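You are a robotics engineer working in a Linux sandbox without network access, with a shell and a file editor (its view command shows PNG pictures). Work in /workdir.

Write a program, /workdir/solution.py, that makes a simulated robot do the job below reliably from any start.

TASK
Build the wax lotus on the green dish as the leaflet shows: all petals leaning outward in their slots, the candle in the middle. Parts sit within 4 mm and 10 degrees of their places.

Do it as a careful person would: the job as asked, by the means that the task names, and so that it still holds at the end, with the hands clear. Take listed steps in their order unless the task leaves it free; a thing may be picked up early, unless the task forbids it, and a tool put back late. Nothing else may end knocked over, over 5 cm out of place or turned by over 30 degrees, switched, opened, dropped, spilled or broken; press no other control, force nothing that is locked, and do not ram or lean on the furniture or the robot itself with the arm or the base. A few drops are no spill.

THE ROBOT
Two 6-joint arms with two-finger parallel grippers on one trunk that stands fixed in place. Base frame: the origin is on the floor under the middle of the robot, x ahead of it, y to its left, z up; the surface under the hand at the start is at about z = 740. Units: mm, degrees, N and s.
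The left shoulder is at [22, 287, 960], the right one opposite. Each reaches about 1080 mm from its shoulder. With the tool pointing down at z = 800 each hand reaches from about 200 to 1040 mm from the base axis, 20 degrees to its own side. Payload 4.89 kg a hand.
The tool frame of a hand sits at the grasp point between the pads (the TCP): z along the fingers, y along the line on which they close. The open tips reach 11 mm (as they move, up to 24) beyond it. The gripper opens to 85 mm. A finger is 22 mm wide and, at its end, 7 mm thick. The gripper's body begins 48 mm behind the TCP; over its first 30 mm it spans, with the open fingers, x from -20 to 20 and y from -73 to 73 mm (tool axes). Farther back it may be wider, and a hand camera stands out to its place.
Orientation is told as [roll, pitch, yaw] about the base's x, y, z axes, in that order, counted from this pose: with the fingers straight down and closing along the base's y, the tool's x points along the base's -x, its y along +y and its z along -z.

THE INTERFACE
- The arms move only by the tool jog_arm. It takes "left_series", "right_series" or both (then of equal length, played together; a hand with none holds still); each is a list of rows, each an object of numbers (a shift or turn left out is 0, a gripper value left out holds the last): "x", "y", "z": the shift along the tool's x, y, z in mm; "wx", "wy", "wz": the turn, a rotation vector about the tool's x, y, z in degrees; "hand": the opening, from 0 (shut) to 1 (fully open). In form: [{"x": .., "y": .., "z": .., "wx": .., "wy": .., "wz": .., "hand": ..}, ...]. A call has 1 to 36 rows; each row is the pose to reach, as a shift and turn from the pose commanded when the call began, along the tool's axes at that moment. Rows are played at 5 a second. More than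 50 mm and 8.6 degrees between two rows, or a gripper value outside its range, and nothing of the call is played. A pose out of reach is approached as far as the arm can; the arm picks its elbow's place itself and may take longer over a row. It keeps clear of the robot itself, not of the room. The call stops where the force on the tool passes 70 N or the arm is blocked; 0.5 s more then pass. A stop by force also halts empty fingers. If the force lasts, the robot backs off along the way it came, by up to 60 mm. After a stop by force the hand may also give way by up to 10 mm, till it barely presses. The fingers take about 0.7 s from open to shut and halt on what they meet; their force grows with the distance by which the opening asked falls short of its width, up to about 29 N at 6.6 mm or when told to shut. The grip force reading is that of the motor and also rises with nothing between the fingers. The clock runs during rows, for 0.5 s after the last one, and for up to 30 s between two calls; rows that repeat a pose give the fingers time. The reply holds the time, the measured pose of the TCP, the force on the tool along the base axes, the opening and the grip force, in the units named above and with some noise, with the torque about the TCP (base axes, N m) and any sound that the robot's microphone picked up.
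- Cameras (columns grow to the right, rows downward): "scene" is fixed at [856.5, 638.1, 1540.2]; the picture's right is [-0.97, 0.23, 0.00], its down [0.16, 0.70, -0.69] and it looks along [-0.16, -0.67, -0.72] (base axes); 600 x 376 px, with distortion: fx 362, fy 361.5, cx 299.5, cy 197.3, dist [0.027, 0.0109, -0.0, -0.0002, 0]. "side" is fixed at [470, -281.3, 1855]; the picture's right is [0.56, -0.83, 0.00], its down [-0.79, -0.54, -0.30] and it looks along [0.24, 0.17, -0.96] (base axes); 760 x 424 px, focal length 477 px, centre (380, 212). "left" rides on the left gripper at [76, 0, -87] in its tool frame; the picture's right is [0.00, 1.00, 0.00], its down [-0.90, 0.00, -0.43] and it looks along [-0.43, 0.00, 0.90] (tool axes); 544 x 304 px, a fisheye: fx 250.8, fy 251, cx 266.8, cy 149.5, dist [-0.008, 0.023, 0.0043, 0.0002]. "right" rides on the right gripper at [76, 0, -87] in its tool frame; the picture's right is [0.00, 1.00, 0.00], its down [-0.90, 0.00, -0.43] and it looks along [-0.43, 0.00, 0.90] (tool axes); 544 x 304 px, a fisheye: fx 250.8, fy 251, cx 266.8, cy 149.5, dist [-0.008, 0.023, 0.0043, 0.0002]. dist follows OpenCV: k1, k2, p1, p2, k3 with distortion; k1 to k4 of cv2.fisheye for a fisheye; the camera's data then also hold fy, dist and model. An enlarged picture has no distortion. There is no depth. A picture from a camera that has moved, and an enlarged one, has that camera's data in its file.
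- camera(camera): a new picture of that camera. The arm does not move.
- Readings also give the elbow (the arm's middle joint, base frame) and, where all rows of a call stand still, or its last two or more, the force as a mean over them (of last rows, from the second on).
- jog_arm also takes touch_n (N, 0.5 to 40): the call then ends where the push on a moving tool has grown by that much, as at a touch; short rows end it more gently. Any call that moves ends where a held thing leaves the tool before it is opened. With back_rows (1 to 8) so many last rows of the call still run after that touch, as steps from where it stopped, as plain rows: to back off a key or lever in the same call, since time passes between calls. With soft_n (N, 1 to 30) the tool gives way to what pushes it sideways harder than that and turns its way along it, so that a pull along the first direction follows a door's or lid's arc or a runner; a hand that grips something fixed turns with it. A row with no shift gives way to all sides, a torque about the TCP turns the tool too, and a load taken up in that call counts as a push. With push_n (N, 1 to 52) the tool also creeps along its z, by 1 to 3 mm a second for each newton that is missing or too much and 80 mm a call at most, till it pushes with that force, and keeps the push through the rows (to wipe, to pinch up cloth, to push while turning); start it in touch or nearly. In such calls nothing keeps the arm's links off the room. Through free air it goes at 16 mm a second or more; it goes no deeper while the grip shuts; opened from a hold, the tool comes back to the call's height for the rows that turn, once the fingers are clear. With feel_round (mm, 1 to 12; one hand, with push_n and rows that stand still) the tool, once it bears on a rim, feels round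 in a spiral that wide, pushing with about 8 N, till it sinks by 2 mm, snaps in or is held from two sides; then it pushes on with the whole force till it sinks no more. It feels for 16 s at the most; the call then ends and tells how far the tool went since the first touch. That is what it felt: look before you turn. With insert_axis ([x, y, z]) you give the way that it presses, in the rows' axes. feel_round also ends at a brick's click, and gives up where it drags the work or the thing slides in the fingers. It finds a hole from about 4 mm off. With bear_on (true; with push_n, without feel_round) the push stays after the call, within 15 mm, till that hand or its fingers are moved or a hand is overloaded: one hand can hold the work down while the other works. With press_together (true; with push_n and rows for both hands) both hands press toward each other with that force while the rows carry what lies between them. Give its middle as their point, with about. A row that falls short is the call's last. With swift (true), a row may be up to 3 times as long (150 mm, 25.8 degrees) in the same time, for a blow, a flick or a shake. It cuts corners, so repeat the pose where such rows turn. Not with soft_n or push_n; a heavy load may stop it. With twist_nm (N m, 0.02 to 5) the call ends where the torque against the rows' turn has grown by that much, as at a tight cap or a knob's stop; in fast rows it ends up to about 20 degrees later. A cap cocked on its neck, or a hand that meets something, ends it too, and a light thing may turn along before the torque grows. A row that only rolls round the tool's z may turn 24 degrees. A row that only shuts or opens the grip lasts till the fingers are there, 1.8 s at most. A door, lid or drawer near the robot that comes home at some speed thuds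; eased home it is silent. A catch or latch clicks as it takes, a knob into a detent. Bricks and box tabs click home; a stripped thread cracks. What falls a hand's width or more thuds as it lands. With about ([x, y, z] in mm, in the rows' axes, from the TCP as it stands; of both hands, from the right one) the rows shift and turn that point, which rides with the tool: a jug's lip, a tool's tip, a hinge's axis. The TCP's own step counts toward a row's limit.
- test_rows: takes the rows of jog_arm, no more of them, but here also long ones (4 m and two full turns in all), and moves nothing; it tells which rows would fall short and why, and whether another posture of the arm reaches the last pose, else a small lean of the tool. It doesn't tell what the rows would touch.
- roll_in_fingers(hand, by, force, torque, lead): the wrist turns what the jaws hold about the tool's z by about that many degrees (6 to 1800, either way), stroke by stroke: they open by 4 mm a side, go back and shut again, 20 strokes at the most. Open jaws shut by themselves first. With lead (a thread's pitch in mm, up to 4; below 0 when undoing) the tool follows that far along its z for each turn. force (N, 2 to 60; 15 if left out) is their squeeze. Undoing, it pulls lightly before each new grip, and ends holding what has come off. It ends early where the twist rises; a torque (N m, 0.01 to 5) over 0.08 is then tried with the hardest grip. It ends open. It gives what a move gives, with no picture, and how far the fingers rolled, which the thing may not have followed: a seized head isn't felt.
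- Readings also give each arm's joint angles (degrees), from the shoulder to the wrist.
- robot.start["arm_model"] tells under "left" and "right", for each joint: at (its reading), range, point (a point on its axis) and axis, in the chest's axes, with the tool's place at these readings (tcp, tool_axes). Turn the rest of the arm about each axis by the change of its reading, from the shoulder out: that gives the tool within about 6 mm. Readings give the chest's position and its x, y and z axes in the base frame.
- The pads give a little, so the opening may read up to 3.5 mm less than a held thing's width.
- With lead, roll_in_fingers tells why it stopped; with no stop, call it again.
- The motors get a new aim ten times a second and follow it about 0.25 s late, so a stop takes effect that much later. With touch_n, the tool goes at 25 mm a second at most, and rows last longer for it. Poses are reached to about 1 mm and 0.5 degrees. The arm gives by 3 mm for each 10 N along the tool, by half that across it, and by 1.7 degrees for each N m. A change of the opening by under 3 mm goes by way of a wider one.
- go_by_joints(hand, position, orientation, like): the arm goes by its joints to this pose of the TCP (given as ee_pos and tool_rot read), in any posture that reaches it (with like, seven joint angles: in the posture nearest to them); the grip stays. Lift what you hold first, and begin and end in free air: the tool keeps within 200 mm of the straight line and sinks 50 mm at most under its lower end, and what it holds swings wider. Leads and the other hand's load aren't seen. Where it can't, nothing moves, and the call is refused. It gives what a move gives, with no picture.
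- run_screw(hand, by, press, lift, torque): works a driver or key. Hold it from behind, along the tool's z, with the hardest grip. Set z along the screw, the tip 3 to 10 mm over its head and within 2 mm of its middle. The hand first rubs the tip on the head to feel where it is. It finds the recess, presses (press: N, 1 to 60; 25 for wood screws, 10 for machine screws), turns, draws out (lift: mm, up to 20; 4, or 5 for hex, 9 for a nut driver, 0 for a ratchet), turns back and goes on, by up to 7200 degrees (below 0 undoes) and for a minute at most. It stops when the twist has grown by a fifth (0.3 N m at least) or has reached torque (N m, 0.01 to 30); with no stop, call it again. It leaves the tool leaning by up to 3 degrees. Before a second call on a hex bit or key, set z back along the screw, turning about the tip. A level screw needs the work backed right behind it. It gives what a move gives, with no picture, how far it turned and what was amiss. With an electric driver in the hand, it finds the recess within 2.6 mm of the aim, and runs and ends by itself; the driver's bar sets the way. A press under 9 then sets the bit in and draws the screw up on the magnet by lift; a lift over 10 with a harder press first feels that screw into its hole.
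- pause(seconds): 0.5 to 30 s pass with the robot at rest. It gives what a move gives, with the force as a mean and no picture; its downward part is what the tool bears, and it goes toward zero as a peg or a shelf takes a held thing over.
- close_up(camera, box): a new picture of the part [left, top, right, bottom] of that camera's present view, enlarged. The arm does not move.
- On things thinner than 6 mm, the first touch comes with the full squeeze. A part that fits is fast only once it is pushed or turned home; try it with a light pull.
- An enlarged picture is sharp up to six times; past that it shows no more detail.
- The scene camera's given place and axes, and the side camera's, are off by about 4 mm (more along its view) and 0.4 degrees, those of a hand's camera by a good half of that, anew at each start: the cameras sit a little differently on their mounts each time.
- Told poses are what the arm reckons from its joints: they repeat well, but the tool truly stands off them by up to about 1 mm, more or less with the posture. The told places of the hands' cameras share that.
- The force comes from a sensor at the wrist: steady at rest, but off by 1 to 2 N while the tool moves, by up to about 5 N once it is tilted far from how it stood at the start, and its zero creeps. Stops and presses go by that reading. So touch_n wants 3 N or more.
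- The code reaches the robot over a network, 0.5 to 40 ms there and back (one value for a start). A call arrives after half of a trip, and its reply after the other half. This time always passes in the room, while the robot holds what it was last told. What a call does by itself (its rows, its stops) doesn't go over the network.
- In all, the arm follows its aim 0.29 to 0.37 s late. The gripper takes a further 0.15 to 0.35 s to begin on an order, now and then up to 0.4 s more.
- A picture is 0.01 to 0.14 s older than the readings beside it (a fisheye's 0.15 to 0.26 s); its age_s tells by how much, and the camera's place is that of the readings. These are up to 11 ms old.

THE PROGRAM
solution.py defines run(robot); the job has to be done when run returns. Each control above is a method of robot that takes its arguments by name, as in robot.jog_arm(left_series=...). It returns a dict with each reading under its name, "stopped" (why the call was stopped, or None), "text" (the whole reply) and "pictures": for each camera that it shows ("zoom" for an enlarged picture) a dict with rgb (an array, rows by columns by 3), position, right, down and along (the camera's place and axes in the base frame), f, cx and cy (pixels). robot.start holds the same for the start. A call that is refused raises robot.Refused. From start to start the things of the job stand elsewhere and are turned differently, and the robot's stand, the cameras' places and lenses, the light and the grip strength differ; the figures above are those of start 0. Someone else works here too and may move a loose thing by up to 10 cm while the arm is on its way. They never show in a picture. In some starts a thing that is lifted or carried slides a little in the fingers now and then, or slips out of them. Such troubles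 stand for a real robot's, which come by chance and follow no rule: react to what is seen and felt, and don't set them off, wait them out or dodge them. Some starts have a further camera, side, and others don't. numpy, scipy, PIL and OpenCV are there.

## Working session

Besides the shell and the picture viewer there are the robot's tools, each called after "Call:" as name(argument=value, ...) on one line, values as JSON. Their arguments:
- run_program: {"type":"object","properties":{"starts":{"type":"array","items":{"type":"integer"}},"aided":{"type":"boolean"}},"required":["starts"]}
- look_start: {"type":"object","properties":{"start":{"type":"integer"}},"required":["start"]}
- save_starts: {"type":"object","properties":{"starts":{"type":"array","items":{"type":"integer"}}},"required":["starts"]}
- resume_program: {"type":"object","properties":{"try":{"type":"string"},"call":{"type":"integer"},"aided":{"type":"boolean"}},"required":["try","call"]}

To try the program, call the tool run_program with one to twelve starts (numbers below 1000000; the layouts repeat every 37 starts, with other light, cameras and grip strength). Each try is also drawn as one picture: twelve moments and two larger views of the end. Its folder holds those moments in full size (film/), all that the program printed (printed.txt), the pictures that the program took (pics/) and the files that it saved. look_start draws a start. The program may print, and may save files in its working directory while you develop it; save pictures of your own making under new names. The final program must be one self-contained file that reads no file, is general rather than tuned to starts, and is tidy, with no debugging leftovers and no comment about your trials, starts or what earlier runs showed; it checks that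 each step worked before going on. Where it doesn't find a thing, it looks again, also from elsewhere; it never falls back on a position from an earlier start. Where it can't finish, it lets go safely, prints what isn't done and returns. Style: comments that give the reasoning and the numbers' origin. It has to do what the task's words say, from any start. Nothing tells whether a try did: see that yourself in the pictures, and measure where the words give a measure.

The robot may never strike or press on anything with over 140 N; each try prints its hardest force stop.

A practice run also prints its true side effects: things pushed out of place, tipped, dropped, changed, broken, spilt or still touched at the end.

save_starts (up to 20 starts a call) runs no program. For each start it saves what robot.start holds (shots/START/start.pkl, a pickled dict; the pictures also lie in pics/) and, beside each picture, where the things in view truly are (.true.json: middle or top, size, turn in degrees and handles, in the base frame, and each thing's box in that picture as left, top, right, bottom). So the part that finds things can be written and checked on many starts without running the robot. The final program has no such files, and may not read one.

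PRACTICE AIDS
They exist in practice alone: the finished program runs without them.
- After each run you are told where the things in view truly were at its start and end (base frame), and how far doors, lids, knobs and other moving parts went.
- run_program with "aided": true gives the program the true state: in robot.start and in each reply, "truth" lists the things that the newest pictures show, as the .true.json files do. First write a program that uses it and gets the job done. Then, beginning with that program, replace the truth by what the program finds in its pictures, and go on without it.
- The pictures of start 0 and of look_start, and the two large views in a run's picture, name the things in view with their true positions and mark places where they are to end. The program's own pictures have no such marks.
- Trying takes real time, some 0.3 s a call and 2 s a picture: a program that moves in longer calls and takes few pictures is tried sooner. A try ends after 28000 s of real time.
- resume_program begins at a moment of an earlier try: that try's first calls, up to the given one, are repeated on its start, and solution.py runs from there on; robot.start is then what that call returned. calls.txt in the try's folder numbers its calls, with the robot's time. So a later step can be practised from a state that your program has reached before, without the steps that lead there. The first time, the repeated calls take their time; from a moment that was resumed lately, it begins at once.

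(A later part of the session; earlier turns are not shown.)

```bash
cd /workdir && sed -n 274,514p src/job.py
```

```text
        print('found', {kind: len(self.loose(kind)) for kind in COUNTS})

    def nearest_hand(self, point):
        return self.hands[int(point[1] > self.dish.pose.p[1] + 50)]

    def search(self, place):
        """Look at a patch of the table from three sides; drop what is gone from it and add what is new."""
        hand, place = self.nearest_hand(place), np.array([*place[:2], TABLE + 15])
        self.park(hand.other)
        sides = ((0, 0), (50, 25), (-50, 25))
        if self.built() and 60 < self.from_dish(place) < EAVES:
            # To see under the red petals, look inward; the leaflet leaves no room to do that from the far side.
            x, y, _ = self.dish.pose.p - place
            inward = np.clip(math.degrees(math.atan2(y, x)), -80, 80)
            sides = ((inward, 15), (inward + 30, 38), (inward - 30, 38))
        views = [self.look(hand, place, 170) for side in sides if self.stand_for(hand, place, *side, 340, 10)]
        for rack in self.racks():
            fitted = fit_rack(rack, [view.behind(self.flower() + self.loose()) for view in views])
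            if fitted and len(fitted.views) == 3:
                note('rack', fitted.quality, fitted.pose.p - rack.pose.p)  # DEBUG
                self.outdated |= fitted.quality < 0.3   # it rates over 0.5 if it is about there, and under 0.2 if not
                rack.pose = fitted.pose
        views = [view.behind(self.flower()) for view in views]
        for part in self.loose():
            if len(best_views(part, views)) > 1:
                fitted = settled(fit(part, best_views(part, views), (4, 2.5, 1.5, 1)))
                part.pose = fitted.on_table()
                if fitted.quality < GOOD:
                    self.things.remove(part)
        self.doubts += discover(views, self.things, self.borders)
        self.note_finds()
        note('searched', place, {kind: len(self.loose(kind)) for kind in COUNTS})  # DEBUG

    def note_finds(self):
        """A part that turns up near where one of its kind has gone is that one, and keeps its count of attempts.

        One that stands in a free slot counts as built in, and one too many of its kind is a false find."""
        for new, gone in itertools.product(set(self.loose()) - self.known, self.known - set(self.things)):
            if new.kind == gone.kind and math.dist(new.middle, gone.middle) < 2 * PUSH:
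                new.moves = max(new.moves, gone.moves)
        self.known.update(self.loose())
        for part in self.loose():
            for index, mouth in self.free_slots(part.kind):
                if in_place(part, seated(part.kind, mouth)):
                    part.pose, part.slot, part.moves = seated(part.kind, mouth), index, 0
        self.things = [thing for thing in self.things if thing not in self.loose() or self.free_slots(thing.kind)]

    def move_dish(self, pose):
        """Note that the dish, with all that stands in it, is at this pose."""
        change = Pose(pose.R, [*pose.p[:2], TABLE]) @ self.dish.pose.inv()
        for thing in self.flower():
            thing.pose = change @ thing.pose

    def dish_is_there(self, views):
        """Whether the views show the flower about where it was. If it has crept a little, that is noted."""
        pose, _, agreeing, shown = fit_dish(views, self.dish.pose, (4.5, 3, 2, 1.2, 0.8), (3, 3, 0.7, 2))
        # With a right fit 40 to 90 % of the shown rims agree, fewer the more petals shade them; else 25 % at most.
        rims = agreeing > 0.33 * shown + 10
        if rims and (pose.gap(self.dish.pose)[0] > 1.5 or pose.gap(self.dish.pose)[1] > 1):
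            self.move_dish(pose)
        petals = [agreement(part, views) for part in self.built() if max(part.shown(view) for view in views) > 0.4]
        note('flower', agreeing, shown, np.median(petals + [0]), pose.p - self.dish.pose.p)  # DEBUG
        return rims or shown < 60 or np.median(petals + [0]) > 0.4

    def sits_well(self, part, views):
        """Whether the views show a built part where it belongs, if they show that place at all."""
        place = part.in_any_light()
        views = [view.behind([thing for thing in self.flower() if thing is not part]) for view in views]
        found = fit(place, views, (3, 2, 1.2), (1.5, 1.5, 1.5, 5, 5, 5), place.pose.R, place.pose(6 * UP))
        snap('seated', found, place)  # DEBUG
        return found.quality > 0.45 and in_place(found, place.pose)

    def inspect(self):
        """Look at the flower from three sides; seek it if it has been moved. Tells whether all is in place.

        A part that is not, in a second set of views as well, counts as loose again."""
        hand, near = min(self.hands, key=lambda hand: hand.aim.gap(self.dish.pose)[0]), self.dish.pose.p
        self.park(hand.other)
        wrong, verdicts = self.built(), 0
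        for bearing in np.array([25, -15, 55, 5, 40]) * hand.sign:
            middle = self.dish.pose.p + 60 * UP
            views = [self.look(hand, middle, 130).behind(self.built()) for yaw, slant in ((0, 0), (70, 30), (-70, 30))
                     if self.stand_for(hand, middle, bearing + yaw, slant, 290, 10)]
            if self.dish_is_there(views):
                wrong, verdicts = [part for part in wrong if not self.sits_well(part, views)], verdicts + 1
                if not wrong or verdicts == 2:
                    break
            elif self.stand_for(hand, near, bearing, 0, 440, 13):
                petals = [part.at(self.dish.pose.inv() @ part.pose) for part in self.built()]
                self.move_dish(search_dish(self.look(hand, near, 230), near, 110, petals))
        if not verdicts:
            raise Trouble('the dish was not found again')
        for part in wrong:
            print(f'a {part.kind} part is not in its place')
            part.slot = None
        if wrong:
            self.search(self.dish.pose.p)
        return not wrong

    def two_views(self, hand, part, hover, opening):
        """A view of a part from the side of the hover pose and one from that pose."""
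        room, pivot = self.room_for(hand), Pose(p=part.middle)
        sides = [pivot @ Pose(turn(hover.R @ way * amount)) @ pivot.inv() @ hover.backed(15)
                 for amount in (32, 22) for way in ((1, 0, 0), (-1, 0, 0), (0, 1, 0), (0, -1, 0))]
        # Wide apart is best; on the table, so is looking down steeply. In the air the part's face should show.
        line = lambda pose: unit(part.middle - pose(CAMERA.p))
        worth = lambda pose: angle(line(pose), line(hover)) / 30 - hand.aim.gap(pose)[0] / 2000 + \
            (2 * abs(line(pose) @ part.pose.R @ RESTING[part.kind]) if hand.other.part else -2 * line(pose)[2])
        side = max((pose for pose in sides if self.clearance(hand, [pose], room) > 10), key=worth, default=None)
        if side is None:
            raise Trouble('no second viewpoint')
        self.travel(hand, side, opening=max(opening, 60), rest=3)
        first = self.look(hand, part.middle, 65)
        hand.go(hover, rest=3)
        others = [thing for thing in self.things if thing is not part and thing.kind != 'paper']
        return [view.behind(others) for view in (first, self.look(hand, part.middle, 65))]

    def find_again(self, part, views):
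        """Refresh a lying part's pose from new views. It may have been nudged, or taken for its mirror image."""
        best = fit(part, views, (6, 4, 2.5, 1.5, 1))
        if best.quality < 0.75:
            others = [thing for thing in self.things if thing is not part]
            for view in views:
                for _, middle, blob in blobs(part.colour, view, others, self.borders):
                    rival = math.dist(middle[:2], part.middle[:2]) < 50 and identify(part.colour, view, blob, views)
                    if rival and rival.quality > best.quality + 0.03:
                        best = best if any(overlap(rival, other) for other in others) else rival
        snap('found', best, part)  # DEBUG
        if best.quality < GOOD:
            part.moves += 1
            self.things.remove(part)
            raise Trouble(f'the {part.kind} part is not where it was')
        best = settled(right_way_up(best) if part.kind == 'candle' else best)
        note('settled', best.quality, best.pose.R[2] * 10, best.lowest - TABLE)  # DEBUG
        part.pose = best.on_table()

    def find_held(self, hand, views, spread=None):
        """Fit the held part about its place between the pads; if it is not there, look where it has slid."""
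        part, spread = hand.carried(), spread or IN_HAND[hand.grasp.name]
        if max(part.shown(view) for view in views) < 0.25:
            return
        best = near = hand.fit_load(views, spread)
        for slide in SLIDES if near.quality < SURE[part.kind] else ():
            trial = hand.fit_load(views, (5, 2, 5, 8, 12, 8), slide)
            if trial.quality > max(best.quality, near.quality + 0.15):
                best = trial
                if best.quality > SURE[part.kind] + 0.15:
                    break
        snap('held', best, part)  # DEBUG
        if best.quality < 0.6 * SURE[part.kind]:
            raise Trouble(f'the {part.kind} part is not seen in the hand')
        hand.hold(hand.part, hand.grasp, best.pose)

    def measure_held(self, hand):
        """Measure the held part with both cameras, and send the other hand home."""
        self.find_held(hand, [self.look(each, hand.carried().middle, 55) for each in (hand, hand.other)])
        self.park(hand.other)

    def show(self, hand):
        """Turn the held part's face to the other hand's camera, away from the flower, and measure it anew."""
        room, place = self.room_for(hand), self.dish.pose.p + MEETING
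        mine, theirs = ([Pose(rot_x(50 * each.sign) @ DOWN @ rot_z(roll), place) for roll in (0, 180, 90, -90)]
                        for each in (hand, hand.other))
        mine.sort(key=lambda pose: -abs(hand.carried(pose).pose.R @ RESTING[hand.part.kind] @ theirs[0].R[:, 2]))
        for each, poses in ((hand, [pose.shifted(place - hand.carried(pose).middle) for pose in mine]),
                            (hand.other, [pose.backed(HOVER) for pose in theirs])):
            pose = next((pose for pose in poses if self.clearance(each, [pose], room) > 5), None)
            if pose is None:
                raise Trouble('no room to show the part to the other hand')
            self.travel(each, pose, rest=3)
        self.measure_held(hand)

    # ------------------------------------------------------------ handling
    def close_on(self, hand, part, grasp):
        """From the hover pose onto a part. Where that fails, the hand is back at that pose, empty."""
        pose = part.pose @ grasp.pose
        distance = np.clip((pose.p - hand.aim.p) @ pose.R[:, 2], 50, HOVER)
        hand.go(pose.backed(distance), pose.backed(36), opening=grasp.opening, step=30)
        if hand.descend(pose, grasp.width):
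            hand.grip(0)
            note('closed', grasp.name, hand.pose.gap(pose)[0], hand.width, grasp.width, hand.force)  # DEBUG
            if max(1, grasp.width - 4) < hand.width < grasp.width + 4:
                hand.hold(part, grasp, hand.pose @ grasp.settled.inv())
                return
            hand.grip(grasp.opening)
        self.failed.append(pose)
        hand.move(hand.aim.backed(30), pose.backed(HOVER), step=20)
        raise Trouble(f'the grasp on the {part.kind} part failed')

    def let_go(self, hand, opening, back=70):
        hand.grip(opening)
        hand.part = None
        hand.go(hand.aim.backed(25), hand.aim.backed(back), step=12, rest=3)

    def pick(self, part, choose):
        """Look at a part closely and lift it, by the hand and grasp that choose(planner, hands) rates best.

        Returns that hand, or None if the close look shows that it cannot be done."""
        _, hand, grasp = choose(Planner(self, part), self.hands)
        if hand:
            self.park(hand.other)
            self.find_again(part, self.two_views(hand, part, (part.pose @ grasp.pose).backed(HOVER), grasp.opening))
            planner = Planner(self, part)
            _, hand, grasp = choose(planner, [hand])
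        if not hand:
            part.moves += 1
            return None
        hover = (part.pose @ grasp.pose).backed(HOVER)
        note('pick', part.kind, part.middle, hand.side, grasp.name, 'cost', _, 'tilt', tilt_of(hover), 'theta', tilt_of(grasp.pose))  # DEBUG
        if hover.gap(hand.aim)[1] > 25:
            self.travel(hand, hover)
        self.close_on(hand, part, grasp)
        part.slot = None
        if planner.out.any():
            note('out', planner.out)  # DEBUG
            hand.feel(hand.aim.shifted(planner.out), force=5)
        if hand.feel(hand.aim.shifted(25 * UP), force=8) > 3:
            self.failed.append(part.pose @ grasp.pose)
            self.let_go(hand, grasp.opening, HOVER)
            raise Trouble(f'the {part.kind} part does not come up')
        hand.go(hand.raised(hand.aim), step=25, rest=3)
        self.find_held(hand, [self.look(hand, hand.carried().middle, 60)])
        return hand

    def pass_over(self, giver):
        """Give the held part to the other hand, which measures it first. Returns that hand."""
        part, taker = giver.part, giver.other
        for _ in range(3):
            _, grasp, pose = Planner(self, part).best_meeting(giver, giver.grasp)
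            note('meeting', _, grasp and grasp.name, grasp and tilt_of(grasp.pose))  # DEBUG
            if grasp is None:
                break
            self.travel(giver, pose @ giver.grasp.settled)
            part.pose = giver.carried().pose
            views = self.two_views(taker, part, (part.pose @ grasp.pose).backed(HOVER), grasp.opening)
            views.append(self.look(giver, part.middle, 60))
            self.find_held(giver, views, (2.5, 2.5, 2.5) + IN_HAND[giver.grasp.name][3:])
            part.pose = giver.carried().pose
            cost = Planner(self, part).meeting_cost(giver, giver.grasp, grasp, part.pose)
            if cost < NEVER and gap_between(giver.grasp, grasp) > 1:
                self.close_on(taker, part, grasp)
```

Call:
run_program(starts=[28,29,30,31,32,33])

```text
start 28: the program ran to its end; ended at 1616 s after 788 calls; force stops 0; side effects: none; picture: runs/022_start28/film.png
truly, at the start (base frame, mm): large red petal middle [650.0, 275.0, 777.0], turned -90.0 degrees; large red petal middle [497.0, 234.0, 742.0], turned 77.0 degrees; large red petal middle [672.0, 434.0, 742.0], turned -38.0 degrees; large red petal middle [488.0, 17.0, 742.0], turned 71.0 degrees; large red petal middle [745.0, 200.0, 777.0], turned -90.0 degrees; large red petal middle [930.0, 347.0, 742.0], turned -10.0 degrees; large red petal middle [659.0, 185.0, 748.0], turned -41.0 degrees; large red petal middle [850.0, 176.0, 743.0], turned 174.0 degrees; medium pink petal middle [474.0, -139.0, 742.0], turned -65.0 degrees; medium pink petal middle [681.0, -442.0, 742.0], turned 50.0 degrees; medium pink petal middle [894.0, -265.0, 742.0], turned 76.0 degrees; medium pink petal middle [815.0, 88.0, 742.0], turned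 124.0 degrees; medium pink petal middle [1006.0, -300.0, 742.0], turned -149.0 degrees; medium pink petal middle [551.0, -369.0, 742.0], turned -156.0 degrees; small white petal middle [849.0, -142.0, 751.0], turned 101.0 degrees; small white petal middle [793.0, -2.0, 752.0], turned 103.0 degrees
truly, at the end (base frame, mm): large red petal middle [622.0, -28.0, 779.0], turned 112.0 degrees; large red petal middle [733.0, -74.0, 779.0], turned -158.0 degrees; large red petal middle [779.0, -27.0, 779.0], turned -113.0 degrees; large red petal middle [668.0, -74.0, 779.0], turned 157.0 degrees; large red petal middle [668.0, 83.0, 779.0], turned 22.0 degrees; large red petal middle [733.0, 83.0, 779.0], turned -23.0 degrees; large red petal middle [779.0, 38.0, 779.0], turned -68.0 degrees; large red petal middle [622.0, 37.0, 779.0], turned 67.0 degrees; medium pink petal middle [650.0, -24.0, 795.0], turned 120.0 degrees; medium pink petal middle [700.0, -54.0, 795.0], turned 180.0 degrees; medium pink petal middle [751.0, -24.0, 795.0], turned -120.0 degrees; medium pink petal middle [701.0, 63.0, 795.0], turned 0.0 degrees; medium pink petal middle [650.0, 34.0, 795.0], turned 60.0 degrees; medium pink petal middle [751.0, 34.0, 795.0], turned -60.0 degrees; small white petal middle [710.0, 35.0, 803.0], turned -18.0 degrees; small white petal middle [710.0, -26.0, 803.0], turned -162.0 degrees
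the lotus is built
built 20 real 2355 cpu 171 MB 370

start 29: the program ran to its end; ended at 1603 s after 804 calls; force stops 0; side effects: none; picture: runs/022_start29/film.png
truly, at the start (base frame, mm): large red petal middle [446.0, 308.0, 742.0], turned 69.0 degrees; large red petal middle [536.0, 214.0, 748.0], turned -19.0 degrees; large red petal middle [457.0, 70.0, 742.0], turned 15.0 degrees; large red petal middle [787.0, 192.0, 749.0], turned 35.0 degrees; large red petal middle [695.0, 200.0, 777.0], turned -90.0 degrees; large red petal middle [787.0, 339.0, 754.0], turned 44.0 degrees; large red petal middle [908.0, 308.0, 742.0], turned -56.0 degrees; large red petal middle [661.0, 367.0, 754.0], turned -179.0 degrees; medium pink petal middle [542.0, -220.0, 749.0], turned 73.0 degrees; medium pink petal middle [551.0, -444.0, 742.0], turned 74.0 degrees; medium pink petal middle [389.0, -209.0, 742.0], turned -112.0 degrees; medium pink petal middle [922.0, -236.0, 742.0], turned 11.0 degrees; medium pink petal middle [801.0, 3.0, 742.0], turned -105.0 degrees; medium pink petal middle [495.0, -99.0, 742.0], turned 98.0 degrees; small white petal middle [733.0, -254.0, 751.0], turned -138.0 degrees; small white petal middle [703.0, -441.0, 743.0], turned -130.0 degrees
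truly, at the end (base frame, mm): large red petal middle [683.0, 83.0, 779.0], turned -23.0 degrees; large red petal middle [572.0, 38.0, 779.0], turned 67.0 degrees; large red petal middle [618.0, 83.0, 779.0], turned 22.0 degrees; large red petal middle [572.0, -27.0, 779.0], turned 112.0 degrees; large red petal middle [729.0, 37.0, 779.0], turned -68.0 degrees; large red petal middle [683.0, -74.0, 779.0], turned -158.0 degrees; large red petal middle [729.0, -28.0, 779.0], turned -113.0 degrees; large red petal middle [618.0, -73.0, 779.0], turned 157.0 degrees; medium pink petal middle [600.0, -25.0, 795.0], turned 120.0 degrees; medium pink petal middle [651.0, 63.0, 795.0], turned 0.0 degrees; medium pink petal middle [651.0, -54.0, 795.0], turned 180.0 degrees; medium pink petal middle [701.0, -24.0, 795.0], turned -120.0 degrees; medium pink petal middle [701.0, 34.0, 795.0], turned -60.0 degrees; medium pink petal middle [600.0, 34.0, 795.0], turned 60.0 degrees; small white petal middle [625.0, 24.0, 803.0], turned 54.0 degrees; small white petal middle [625.0, -14.0, 803.0], turned 126.0 degrees
the lotus is built
built 20 real 2312 cpu 188 MB 385

start 30: the program ran to its end; ended at 1612 s after 813 calls; force stops 0; side effects: none; picture: runs/022_start30/film.png
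truly, at the start (base frame, mm): large red petal middle [835.0, 131.0, 742.0], turned 101.0 degrees; large red petal middle [724.0, 189.0, 754.0], turned 51.0 degrees; large red petal middle [938.0, 114.0, 742.0], turned 54.0 degrees; large red petal middle [801.0, 354.0, 749.0], turned 148.0 degrees; large red petal middle [622.0, 49.0, 743.0], turned -134.0 degrees; large red petal middle [875.0, 468.0, 742.0], turned 142.0 degrees; large red petal middle [940.0, 275.0, 777.0], turned -90.0 degrees; large red petal middle [1036.0, 382.0, 742.0], turned 46.0 degrees; medium pink petal middle [622.0, -65.0, 742.0], turned -24.0 degrees; medium pink petal middle [1032.0, -337.0, 742.0], turned 54.0 degrees; medium pink petal middle [787.0, -267.0, 760.0], turned -43.0 degrees; medium pink petal middle [849.0, -150.0, 742.0], turned -14.0 degrees; medium pink petal middle [586.0, -249.0, 742.0], turned -76.0 degrees; medium pink petal middle [770.0, -435.0, 742.0], turned 109.0 degrees; small white petal middle [942.0, -31.0, 743.0], turned -166.0 degrees; small white petal middle [932.0, -402.0, 743.0], turned -13.0 degrees
truly, at the end (base frame, mm): large red petal middle [879.0, 37.0, 779.0], turned -68.0 degrees; large red petal middle [833.0, -73.0, 779.0], turned -158.0 degrees; large red petal middle [768.0, 83.0, 779.0], turned 22.0 degrees; large red petal middle [722.0, 38.0, 779.0], turned 67.0 degrees; large red petal middle [722.0, -28.0, 779.0], turned 112.0 degrees; large red petal middle [833.0, 83.0, 779.0], turned -23.0 degrees; large red petal middle [879.0, -28.0, 779.0], turned -113.0 degrees; large red petal middle [768.0, -74.0, 779.0], turned 157.0 degrees; medium pink petal middle [800.0, -54.0, 795.0], turned 180.0 degrees; medium pink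 petal middle [800.0, 63.0, 795.0], turned 0.0 degrees; medium pink petal middle [851.0, 34.0, 795.0], turned -60.0 degrees; medium pink petal middle [750.0, 34.0, 795.0], turned 60.0 degrees; medium pink petal middle [851.0, -24.0, 795.0], turned -120.0 degrees; medium pink petal middle [750.0, -25.0, 795.0], turned 120.0 degrees; small white petal middle [775.0, -14.0, 803.0], turned 126.0 degrees; small white petal middle [833.0, 5.0, 803.0], turned -90.0 degrees
the lotus is built
built 20 real 2243 cpu 189 MB 445

start 31: the program ran to its end; ended at 1471 s after 752 calls; force stops 0; side effects: none; picture: runs/022_start31/film.png
truly, at the start (base frame, mm): large red petal middle [658.0, 221.0, 777.0], turned -90.0 degrees; large red petal middle [831.0, 141.0, 754.0], turned 105.0 degrees; large red petal middle [865.0, 275.0, 748.0], turned 115.0 degrees; large red petal middle [452.0, 137.0, 742.0], turned 13.0 degrees; large red petal middle [528.0, -105.0, 742.0], turned -179.0 degrees; large red petal middle [723.0, 423.0, 742.0], turned 140.0 degrees; large red petal middle [523.0, 6.0, 742.0], turned -100.0 degrees; large red petal middle [623.0, 306.0, 747.0], turned 136.0 degrees; medium pink petal middle [477.0, -333.0, 742.0], turned 79.0 degrees; medium pink petal middle [592.0, -523.0, 742.0], turned 145.0 degrees; medium pink petal middle [492.0, -442.0, 742.0], turned 58.0 degrees; medium pink petal middle [737.0, 102.0, 748.0], turned 3.0 degrees; medium pink petal middle [928.0, -460.0, 742.0], turned 138.0 degrees; medium pink petal middle [692.0, -279.0, 756.0], turned 138.0 degrees; small white petal middle [759.0, -472.0, 743.0], turned -49.0 degrees; small white petal middle [852.0, -272.0, 743.0], turned 168.0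 degrees
truly, at the end (base frame, mm): large red petal middle [622.0, -12.0, 779.0], turned 68.0 degrees; large red petal middle [668.0, -124.0, 779.0], turned 158.0 degrees; large red petal middle [622.0, -78.0, 779.0], turned 113.0 degrees; large red petal middle [779.0, -77.0, 779.0], turned -112.0 degrees; large red petal middle [668.0, 33.0, 779.0], turned 23.0 degrees; large red petal middle [733.0, -123.0, 779.0], turned -157.0 degrees; large red petal middle [779.0, -13.0, 779.0], turned -67.0 degrees; large red petal middle [733.0, 33.0, 779.0], turned -22.0 degrees; medium pink petal middle [650.0, -16.0, 795.0], turned 60.0 degrees; medium pink petal middle [751.0, -74.0, 795.0], turned -120.0 degrees; medium pink petal middle [700.0, 14.0, 795.0], turned 0.0 degrees; medium pink petal middle [700.0, -104.0, 795.0], turned -180.0 degrees; medium pink petal middle [650.0, -75.0, 795.0], turned 120.0 degrees; medium pink petal middle [751.0, -16.0, 795.0], turned -60.0 degrees; small white petal middle [675.0, -64.0, 803.0], turned 126.0 degrees; small white petal middle [710.0, -75.0, 803.0], turned -162.0 degrees
the lotus is built
built 20 real 2124 cpu 134 MB 374

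start 32: the program ran to its end; ended at 1485 s after 755 calls; force stops 0; side effects: none; picture: runs/022_start32/film.png
truly, at the start (base frame, mm): large red petal middle [539.0, -6.0, 742.0], turned -31.0 degrees; large red petal middle [526.0, 90.0, 742.0], turned 145.0 degrees; large red petal middle [726.0, 394.0, 754.0], turned 163.0 degrees; large red petal middle [814.0, 185.0, 754.0], turned -24.0 degrees; large red petal middle [843.0, 70.0, 742.0], turned -142.0 degrees; large red petal middle [428.0, 106.0, 742.0], turned 104.0 degrees; large red petal middle [646.0, 363.0, 748.0], turned -154.0 degrees; large red petal middle [945.0, 339.0, 742.0], turned -30.0 degrees; medium pink petal middle [992.0, -397.0, 742.0], turned -127.0 degrees; medium pink petal middle [470.0, -349.0, 742.0], turned 85.0 degrees; medium pink petal middle [734.0, -482.0, 742.0], turned 165.0 degrees; medium pink petal middle [644.0, -291.0, 756.0], turned 95.0 degrees; medium pink petal middle [557.0, -117.0, 742.0], turned -97.0 degrees; medium pink petal middle [631.0, -238.0, 758.0], turned 168.0 degrees; small white petal middle [627.0, -98.0, 743.0], turned 74.0 degrees; small white petal middle [893.0, -325.0, 743.0], turned -116.0 degrees
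truly, at the end (base frame, mm): large red petal middle [668.0, 83.0, 779.0], turned 22.0 degrees; large red petal middle [668.0, -73.0, 779.0], turned 157.0 degrees; large red petal middle [733.0, 84.0, 779.0], turned -23.0 degrees; large red petal middle [622.0, -28.0, 779.0], turned 112.0 degrees; large red petal middle [779.0, 37.0, 779.0], turned -68.0 degrees; large red petal middle [779.0, -27.0, 779.0], turned -113.0 degrees; large red petal middle [622.0, 38.0, 779.0], turned 67.0 degrees; large red petal middle [733.0, -73.0, 779.0], turned -158.0 degrees; medium pink petal middle [700.0, -54.0, 795.0], turned 180.0 degrees; medium pink petal middle [700.0, 64.0, 795.0], turned 0.0 degrees; medium pink petal middle [650.0, 35.0, 795.0], turned 60.0 degrees; medium pink petal middle [751.0, -24.0, 795.0], turned -120.0 degrees; medium pink petal middle [650.0, -24.0, 795.0], turned 120.0 degrees; medium pink petal middle [751.0, 34.0, 795.0], turned -60.0 degrees; small white petal middle [733.0, 5.0, 803.0], turned -90.0 degrees; small white petal middle [711.0, 35.0, 803.0], turned -18.0 degrees
the lotus is built
built 20 real 2188 cpu 154 MB 380

start 33: the program ran to its end; ended at 1614 s after 793 calls; force stops 0; side effects: none; picture: runs/022_start33/film.png
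truly, at the start (base frame, mm): large red petal middle [491.0, -28.0, 742.0], turned -174.0 degrees; large red petal middle [808.0, 442.0, 742.0], turned -128.0 degrees; large red petal middle [712.0, 125.0, 742.0], turned -173.0 degrees; large red petal middle [694.0, 358.0, 749.0], turned -149.0 degrees; large red petal middle [539.0, 183.0, 742.0], turned 117.0 degrees; large red petal middle [839.0, 113.0, 742.0], turned -157.0 degrees; large red petal middle [842.0, 332.0, 749.0], turned 106.0 degrees; large red petal middle [844.0, 202.0, 777.0], turned -89.0 degrees; medium pink petal middle [413.0, -187.0, 742.0], turned 110.0 degrees; medium pink petal middle [642.0, -410.0, 742.0], turned -17.0 degrees; medium pink petal middle [635.0, -322.0, 785.0], turned -90.0 degrees; medium pink petal middle [661.0, -185.0, 754.0], turned -32.0 degrees; medium pink petal middle [717.0, -123.0, 742.0], turned -107.0 degrees; medium pink petal middle [857.0, -448.0, 744.0], turned 20.0 degrees; small white petal middle [868.0, -257.0, 743.0], turned 113.0 degrees; small white petal middle [749.0, -285.0, 745.0], turned -3.0 degrees
truly, at the end (base frame, mm): large red petal middle [733.0, -74.0, 779.0], turned -158.0 degrees; large red petal middle [668.0, -74.0, 779.0], turned 157.0 degrees; large red petal middle [733.0, 83.0, 779.0], turned -23.0 degrees; large red petal middle [622.0, 37.0, 779.0], turned 67.0 degrees; large red petal middle [668.0, 83.0, 779.0], turned 22.0 degrees; large red petal middle [622.0, -27.0, 779.0], turned 112.0 degrees; large red petal middle [779.0, 37.0, 779.0], turned -68.0 degrees; large red petal middle [779.0, -28.0, 779.0], turned -113.0 degrees; medium pink petal middle [751.0, -24.0, 795.0], turned -120.0 degrees; medium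 pink petal middle [700.0, 63.0, 795.0], turned 0.0 degrees; medium pink petal middle [650.0, 34.0, 795.0], turned 60.0 degrees; medium pink petal middle [751.0, 34.0, 795.0], turned -60.0 degrees; medium pink petal middle [700.0, -54.0, 795.0], turned 180.0 degrees; medium pink petal middle [650.0, -24.0, 795.0], turned 120.0 degrees; small white petal middle [710.0, 35.0, 803.0], turned -18.0 degrees; small white petal middle [675.0, 24.0, 803.0], turned 54.0 degrees
the lotus is built
built 20 real 2362 cpu 192 MB 1277
```

```bash
cd /workdir; ls runs/022_start28 runs/022_start28/film; for s in 28 29 30 31 32 33; do echo == $s; grep -E "trouble|laying|pushing|not in|found" runs/022_start$s/log.txt | cut -c1-150 | grep -v "^ *[0-9.]* found " | head -20; done
```

```text
runs/022_start28:
calls.txt
film
film.png
log.pkl
log.txt
pics
printed.txt
solution.py

runs/022_start28/film:
00_0s.png
01_41s.png
02_112s.png
03_163s.png
04_234s.png
05_380s.png
06_534s.png
07_828s.png
08_975s.png
09_1142s.png
10_1408s.png
11_1616s.png
== 28
    80   153 c47 ## found {'red': 8, 'pink': 6, 'white': 5, 'candle': 1}
    80   156 c47 ## laying a white part down elsewhere
   106   184 c51 found white q 0.85 views [22, 23] moved [ 0.8  1.2 -0.7] [ 0.  -0.8 -0.3] up [ 0.3 -8.8  4.8] low -1.45
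   145   238 c68 ## laying a candle part down elsewhere
   156   251 c73 found candle q 0.94 views [28, 29] moved [-0.3  0.2  0.7] [ 0.3 -0.  -2.5] up [ 0.  0. 10.] low 1.09
   199   313 c93 found red q 0.92 views [34, 35] moved [-0.6  0.2 -0.5] [-1.5 -0.1 -0.6] up [-0.2 -5.6  8.3] low -0.54
   241   375 c116 found red q 0.95 views [41, 42] moved [ 0.2  0.2 -1.8] [ 0.4 -1.2 -0.9] up [-0.  -0.8 10. ] low 10.47
   290   446 c140 found red q 0.93 views [48, 49] moved [-0.1 -0.  -0.6] [-0.7 -0.2 -0.4] up [ 0.1 -6.8  7.3] low -1.15
   345   527 c164 found red q 0.96 views [55, 56] moved [-0.7 -0.   0.5] [ 0.3 -0.  -0.3] up [ 0.  -0.7 10. ] low 12.07
   428   654 c199 found red q 0.92 views [66, 67] moved [-0.1  0.6 -0.3] [-0.6 -0.   0.2] up [-0.  -6.8  7.3] low -1.26
   485   737 c223 found red q 0.94 views [73, 74] moved [-0.3 -0.2  0.2] [-1.   0.3  0.4] up [-0.1 -6.9  7.3] low -0.95
   528   799 c245 found red q 0.94 views [80, 81] moved [-0.4  0.4  0.1] [-0.8  0.3 -0.1] up [-0.  -6.8  7.3] low -1.09
   560   848 c263 ## laying a red part down elsewhere
   575   861 c268 found red q 0.94 views [87, 88] moved [-0.6  0.6 -0.8] [-0.   0.2 -0.1] up [ 5.2 -6.1  6. ] low -1.05
   587   873 c273 ## trouble: the red part has left the fingers
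   604   897 c281 ## laying a red part down elsewhere
   615   908 c285 found red q 0.74 views [92, 93] moved [-0.5 -0.3  0.3] [-0.4 -1.7  1.1] up [ 9.9 -0.2  1.5] low -2.26
   671   976 c307 found red q 0.97 views [98, 99] moved [-0.4  0.8 -0.5] [-0.3 -0.1 -0. ] up [ 5.3 -6.   6. ] low -1.43
   749  1151 c345 found pink q 0.95 views [110, 111] moved [-0.2  0.6 -0.4] [ 0.3 -0.1 -0.3] up [ 0.1 -8.8  4.7] low -0.71
   828  1275 c383 found pink q 0.93 views [122, 123] moved [-0.2  0.8  0. ] [0.1 0.2 0.2] up [-0.  -8.8  4.7] low -0.72
== 29
    79   163 c47 ## found {'red': 8, 'pink': 6, 'white': 5, 'candle': 1}
    79   170 c47 ## laying a pink part down elsewhere
   110   199 c51 found pink q 0.97 views [22, 23] moved [-0.3  0.1 -0.3] [-0.3  0.1 -0.1] up [ 0.  -8.8  4.7] low -0.32
   158   267 c73 found red q 0.92 views [28, 29] moved [-0.  -0.2  1.1] [-0.2 -1.  -0.9] up [-0.  -0.6 10. ] low 12.05
   195   328 c95 found red q 0.93 views [35, 36] moved [ 0.3 -0.1 -0.3] [-1.1  0.1  0. ] up [-0.  -6.9  7.2] low -1.48
   231   389 c117 found red q 0.93 views [42, 43] moved [ 0.5  0.4 -0.6] [ 0.9 -0.2 -0.3] up [-4.8 -4.8  7.4] low -0.85
   288   468 c143 found red q 0.92 views [49, 50] moved [ 0.3  0.1 -0.7] [-0.8 -0.4 -0.3] up [ 0.1 -5.5  8.3] low -0.72
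   311   501 c153 ## trouble: the red part has left the fingers
   364   573 c175 found red q 0.97 views [59, 60] moved [ 0.8  0.4 -0.9] [ 1.  -1.  -0.6] up [-0.  -4.2  9.1] low -0.86
   409   647 c198 found red q 0.98 views [66, 67] moved [ 0.4 -0.1 -1.2] [-0.2 -0.   0.7] up [ 0.  -4.1  9.1] low -0.99
   456   720 c220 found red q 0.92 views [73, 74] moved [-0.1  0.2 -0.3] [-0.5  0.4 -0.5] up [ 0.  -6.8  7.3] low -0.81
   505   785 c242 found red q 0.94 views [80, 81] moved [-0.7  0.2  0.5] [-1.   1.   0.7] up [-0.2 -6.9  7.3] low -0.94
   537   833 c260 ## pushing a red part into the open
   552   848 c265 found red q 0.87 views [87, 88] moved [-0.1  0.3  0.1] [-0.3  0.2  0.3] up [-0.1 -6.8  7.3] low -0.33
   592   889 c282 found red q 0.93 views [92, 93] moved [ 0.   0.  -0.4] [-0.8  0.  -0.4] up [ 0.  -6.8  7.3] low -1.14
   630   935 c304 found pink q 0.97 views [99, 100] moved [ 0.1  0.4 -0.7] [-0.2  0.   0.3] up [-0.1 -8.8  4.7] low -0.67
   676   997 c327 found pink q 0.97 views [106, 107] moved [-0.4  0.7 -0.6] [ 0.1  0.2 -0.1] up [-0.  -8.8  4.7] low -0.87
   718  1054 c349 found pink q 0.95 views [113, 114] moved [ 0.2 -0.3 -0.1] [-0.2  0.1 -0.2] up [ 0.  -8.8  4.7] low 0.15
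   771  1201 c373 found pink q 0.97 views [120, 121] moved [ 1.   0.5 -0.7] [ 0.3 -0.5  0.2] up [ 0.  -8.8  4.7] low -0.73
   852  1330 c410 found pink q 0.97 views [132, 133] moved [-0.4  1.3 -0.9] [ 0.5  0.1 -0.1] up [ 0.  -8.8  4.8] low -1.56
== 30
    78   172 c47 ## found {'red': 8, 'pink': 6, 'white': 5, 'candle': 1}
    78   173 c47 ## laying a pink part down elsewhere
   117   205 c51 found pink q 0.97 views [22, 23] moved [0.1 0.4 0.1] [-0.1 -0.3  0.1] up [ 0.  -8.8  4.7] low -0.32
   154   253 c68 ## laying a white part down elsewhere
   165   266 c73 found white q 0.89 views [28, 29] moved [0.7 0.5 0.8] [-0.8 -0.2 -1.4] up [ 0.2 -9.9  1.7] low -0.50
   197   308 c90 ## laying a white part down elsewhere
   209   324 c95 found white q 0.74 views [34, 35] moved [20.9  5.2 41.9] [ -81.3 -138.5   41.3] up [ 0.  -9.8  1.8] low -0.66
   218   338 c99 found red q 0.94 views [36, 37] moved [0.1 0.3 0.2] [-0.8 -0.4 -0.2] up [ 0.1 -6.8  7.3] low -0.94
   253   388 c118 ## laying a candle part down elsewhere
   266   401 c123 found candle q 0.77 views [43, 44] moved [ 0.6 -0.6  0.9] [  0.1   0.2 -10. ] up [-0.  0. 10.] low 1.12
   298   442 c139 ## pushing a white part into the open
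   308   456 c143 found white q 0.85 views [49, 50] moved [-0.2  1.4 -0.4] [ 0.8 -0.4 -3.2] up [ 0.6 -9.8  2. ] low -1.69
   330   485 c155 ## laying a white part down elsewhere
   338   494 c159 found white q 0.85 views [54, 55] moved [-0.5  0.8 -0.1] [0.1 1.1 0.3] up [-0.1 -9.8  1.8] low -0.87
   380   544 c177 ## laying a white part down elsewhere
   389   556 c182 found white q 0.88 views [60, 61] moved [ 0.4  3.1 -0.3] [ 1.   0.2 -1.7] up [-0.1 -9.5  3.1] low -2.87
   437   618 c204 found red q 0.96 views [66, 67] moved [ 1.   2.7 -1.4] [ 1.1 -2.4 -0.1] up [ 0.  -6.8  7.3] low -1.36
   484   682 c227 found red q 0.97 views [73, 74] moved [ 0.1  0.2 -1.4] [0.2 0.7 0.4] up [-5.3 -6.   5.9] low -0.92
   563   787 c265 found red q 0.97 views [85, 86] moved [-0.7  0.3 -0.4] [ 0.3  0.1 -0.1] up [ 1.1 -4.1  9.1] low -0.59
   611   842 c291 found red q 0.96 views [92, 93] moved [-0.6 -1.3  1.6] [-1.5  0.5  0.2] up [-0.2 -0.8 10. ] low 11.47
== 31
    79   158 c47 ## found {'red': 8, 'pink': 6, 'white': 5, 'candle': 1}
    79   158 c47 ## laying a candle part down elsewhere
   104   181 c51 found candle q 0.93 views [22, 23] moved [-0.4  0.2  0.2] [0.1 0.1 3.6] up [-0.  0. 10.] low 0.17
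   135   228 c67 ## laying a pink part down elsewhere
   142   237 c71 found pink q 0.96 views [28, 29] moved [-0.5  1.2 -0.8] [-0.1  0.  -1.1] up [-0.  -7.9  6.1] low -1.34
   186   298 c92 found red q 0.93 views [34, 35] moved [-0.5 -1.   0.8] [-1.5 -0.1 -0.2] up [ 0.  -6.9  7.2] low -0.70
   227   360 c115 found red q 0.92 views [41, 42] moved [ 0.2 -1.5  0.7] [-1.6  0.3 -0.1] up [-0.  -6.9  7.2] low -0.47
   270   420 c138 found red q 0.98 views [48, 49] moved [ 0.1  0.1 -1.2] [0.  0.4 0.8] up [ 0.  -4.1  9.1] low -1.10
   319   491 c162 found red q 0.97 views [55, 56] moved [-0.1  0.4 -0. ] [ 0.2 -0.3 -0.5] up [-0.  -0.7 10. ] low 11.49
   394   598 c196 found red q 0.92 views [66, 67] moved [ 0.2 -0.1 -0.4] [0.  0.7 0.8] up [-0.2 -6.7  7.4] low -0.31
   471   706 c231 found red q 0.97 views [77, 78] moved [ 0.5 -0.3 -1.6] [-1.   0.3  1.6] up [ 0.  -5.4  8.4] low -1.11
   510   756 c253 found red q 0.95 views [84, 85] moved [ 0.   0.4 -1.4] [-0.6 -0.4 -0.7] up [-2.1 -5.8  7.9] low -1.34
   556   818 c277 found red q 0.92 views [91, 92] moved [-0.5 -0.8 -0.1] [-1.1  0.1 -0.7] up [ 0.1 -6.9  7.3] low -0.78
   602   869 c300 found pink q 0.98 views [98, 99] moved [ 0.2  0.2 -0.1] [-0.4 -0.  -1. ] up [-4.5 -8.   4. ] low 10.98
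   670   961 c336 found pink q 0.98 views [110, 111] moved [-0.1  1.1  0.2] [0.  0.  0.1] up [-0.  -8.8  4.7] low -0.88
   717  1022 c360 found pink q 0.96 views [117, 118] moved [-0.2  0.9 -0.4] [ 0.8  0.  -0.5] up [ 0.1 -8.8  4.8] low -1.01
   758  1148 c383 found pink q 0.98 views [124, 125] moved [-0.2  0.9 -0.4] [ 0.7  0.  -0.3] up [ 0.  -8.8  4.8] low -0.95
   824  1260 c420 found pink q 0.97 views [136, 137] moved [-0.2 -0.1 -0.4] [-0.   0.2 -0.6] up [ 0.1 -8.8  4.7] low -0.20
   907  1379 c459 found pink q 0.95 views [148, 149] moved [ 0.   0.3 -0.6] [ 0.2  0.1 -0.5] up [ 0.1 -8.8  4.7] low -0.59
   981  1473 c497 found white q 0.71 views [160, 161] moved [ 0.5 -0.9  1.7] [-0.1  0.7  0.4] up [-6.2  6.3 -4.7] low -1.79
== 32
    80   159 c47 ## found {'red': 8, 'pink': 6, 'white': 5, 'candle': 1}
    80   160 c47 ## laying a white part down elsewhere
   105   185 c51 found white q 0.93 views [22, 23] moved [ 0.1  1.  -0.6] [ 0.5  0.6 -0. ] up [-0.  -9.8  1.9] low -1.09
   156   254 c74 found red q 0.94 views [28, 29] moved [-0.5 -0.5 -0.2] [-0.8 -0.8 -0.9] up [ 0.2 -6.8  7.3] low -0.74
   195   313 c96 found red q 0.92 views [35, 36] moved [-1.  -1.4  0.1] [-1.2  0.2  0.4] up [-0.1 -6.9  7.2] low -0.45
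   238   381 c119 found red q 0.94 views [42, 43] moved [ 0.7 -0.5  0.2] [-1.1 -0.4 -0.2] up [ 0.1 -6.9  7.3] low -0.89
   280   438 c142 found red q 0.98 views [49, 50] moved [-0.4  0.4 -1.1] [-0.1 -0.3 -1.2] up [-0.1 -4.1  9.1] low -1.06
   325   507 c165 found red q 0.94 views [56, 57] moved [-0.8  0.1  0.6] [-1.1 -0.1 -0.3] up [ 0.1 -6.9  7.3] low -0.92
   366   573 c187 found red q 0.92 views [63, 64] moved [-0.4 -0.3 -1.4] [-0.5  0.6  1.3] up [ 0.  -5.5  8.4] low -0.91
   379   588 c192 ## trouble: the grasp on the red part failed
   405   628 c203 found red q 0.97 views [68, 69] moved [ 0.1  0.4 -0.4] [-0.1  0.8  0.3] up [-4.4 -5.2  7.4] low -0.60
   480   739 c241 found red q 0.97 views [80, 81] moved [ 0.2 -0.  -0.9] [0.5 0.5 1.4] up [ 0.1 -4.   9.2] low -0.64
   524   799 c264 found red q 0.95 views [87, 88] moved [-0.4  1.7 -0.1] [-0.1 -0.1  0.1] up [ 0.  -6.8  7.4] low -1.16
   575   869 c286 found pink q 0.96 views [94, 95] moved [-0.2  0.9 -1. ] [ 0.3  0.2 -0.2] up [ 0.  -8.8  4.7] low -1.29
   622   925 c309 found pink q 0.90 views [101, 102] moved [ 0.2 -0.8  0.1] [-1.5 -0.4  0.2] up [ 4.6 -7.7  4.5] low 11.33
   697  1026 c347 found pink q 0.90 views [113, 114] moved [ 0.3 -0.7 -0.3] [-0.3 -0.3 -1.8] up [-4.5 -8.1  3.9] low 11.35
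   774  1218 c388 found pink q 0.96 views [127, 128] moved [ 0.4  1.2 -1.2] [ 0.4  0.1 -0.2] up [ 0.  -8.8  4.7] low -1.66
   841  1327 c425 found pink q 0.96 views [139, 140] moved [-0.4 -0.1 -0.7] [ 0.  -0.  -0.4] up [ 0.1 -8.8  4.7] low -0.22
   944  1466 c469 found pink q 0.98 views [151, 152] moved [0.  0.7 0.1] [ 0.2 -0.1  0.3] up [-0.  -8.8  4.7] low -0.63
  1029  1572 c508 found white q 0.90 views [163, 164] moved [ 0.1  1.4 -0.5] [ 0.6 -0.1 -0.3] up [ 0.1 -9.8  1.9] low -1.48
== 33
    79   185 c47 ## found {'red': 8, 'pink': 6, 'white': 5, 'candle': 1}
   116   222 c51 found red q 0.94 views [22, 23] moved [-1.2 -1.1  0.5] [-1.4  0.4 -0.7] up [ 0.  -6.9  7.2] low -0.59
   150   279 c71 ## laying a pink part down elsewhere
   163   296 c76 found pink q 0.97 views [29, 30] moved [-0.7  1.1 -0.2] [-0.   0.2 -0.2] up [ 0.  -8.8  4.7] low -1.08
   211   364 c97 found red q 0.87 views [35, 36] moved [-0.4 -1.4  0.8] [-1.6 -0.4 -0.2] up [ 0.1 -7.   7.2] low -0.56
   256   429 c120 found red q 0.94 views [42, 43] moved [-0.3 -1.1  0.5] [-1.5  0.   0.2] up [-0.  -6.9  7.2] low -0.72
   298   488 c143 found red q 0.94 views [49, 50] moved [-0.6  0.1  1. ] [0.1 0.7 1.2] up [-0.2 -0.7 10. ] low 11.66
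   341   554 c165 found red q 0.94 views [56, 57] moved [ 0.5 -0.1 -0.5] [-0.7 -0.4 -0.6] up [ 0.1 -6.8  7.3] low -1.00
   397   642 c188 found red q 0.95 views [63, 64] moved [-0.4 -0.9  0.1] [-1.3  0.  -0.1] up [ 0.  -6.9  7.2] low -0.91
   430   697 c206 ## laying a red part down elsewhere
   442   710 c210 found red q 0.96 views [70, 71] moved [ 0.3  0.  -1.3] [-0.9  0.8  1.8] up [ 4.2 -5.1  7.5] low -0.71
   493   773 c231 found red q 0.93 views [76, 77] moved [-0.3  0.  -0.6] [-0.   0.7  0.4] up [-0.1 -6.7  7.4] low -0.53
   528   825 c250 ## laying a red part down elsewhere
   536   835 c254 found red q 0.90 views [83, 84] moved [ 1.5 -1.8 -0.6] [-2.7 -1.   0.2] up [-4.5 -5.1  7.3] low -0.32
   585   889 c276 found red q 0.89 views [89, 90] moved [0.5 0.  0.2] [ 0.1 -1.7 -1.6] up [ 0.4 -6.7  7.4] low -0.10
   629   946 c299 found pink q 0.96 views [96, 97] moved [ 0.2  2.  -0.1] [ 1.2 -0.1 -0.1] up [-0.  -8.9  4.7] low 10.27
   696  1046 c336 found pink q 0.95 views [108, 109] moved [0.1 0.8 0.3] [0.2 0.1 0.1] up [-0.  -8.8  4.7] low -0.53
   738  1176 c359 found pink q 0.97 views [115, 116] moved [-1.2  0.6 -1.2] [-0.2  0.7  0.8] up [-0.  -0.8 10. ] low 12.09
   812  1291 c394 found pink q 0.98 views [126, 127] moved [ 0.   0.7 -0.9] [ 0.2 -0.1 -0.2] up [ 0.  -8.8  4.7] low -1.11
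   860  1358 c418 found pink q 0.94 views [133, 134] moved [ 0.4  1.5 -0.1] [ 0.1 -0.1  0.1] up [-0.  -8.8  4.7] low -1.38
```

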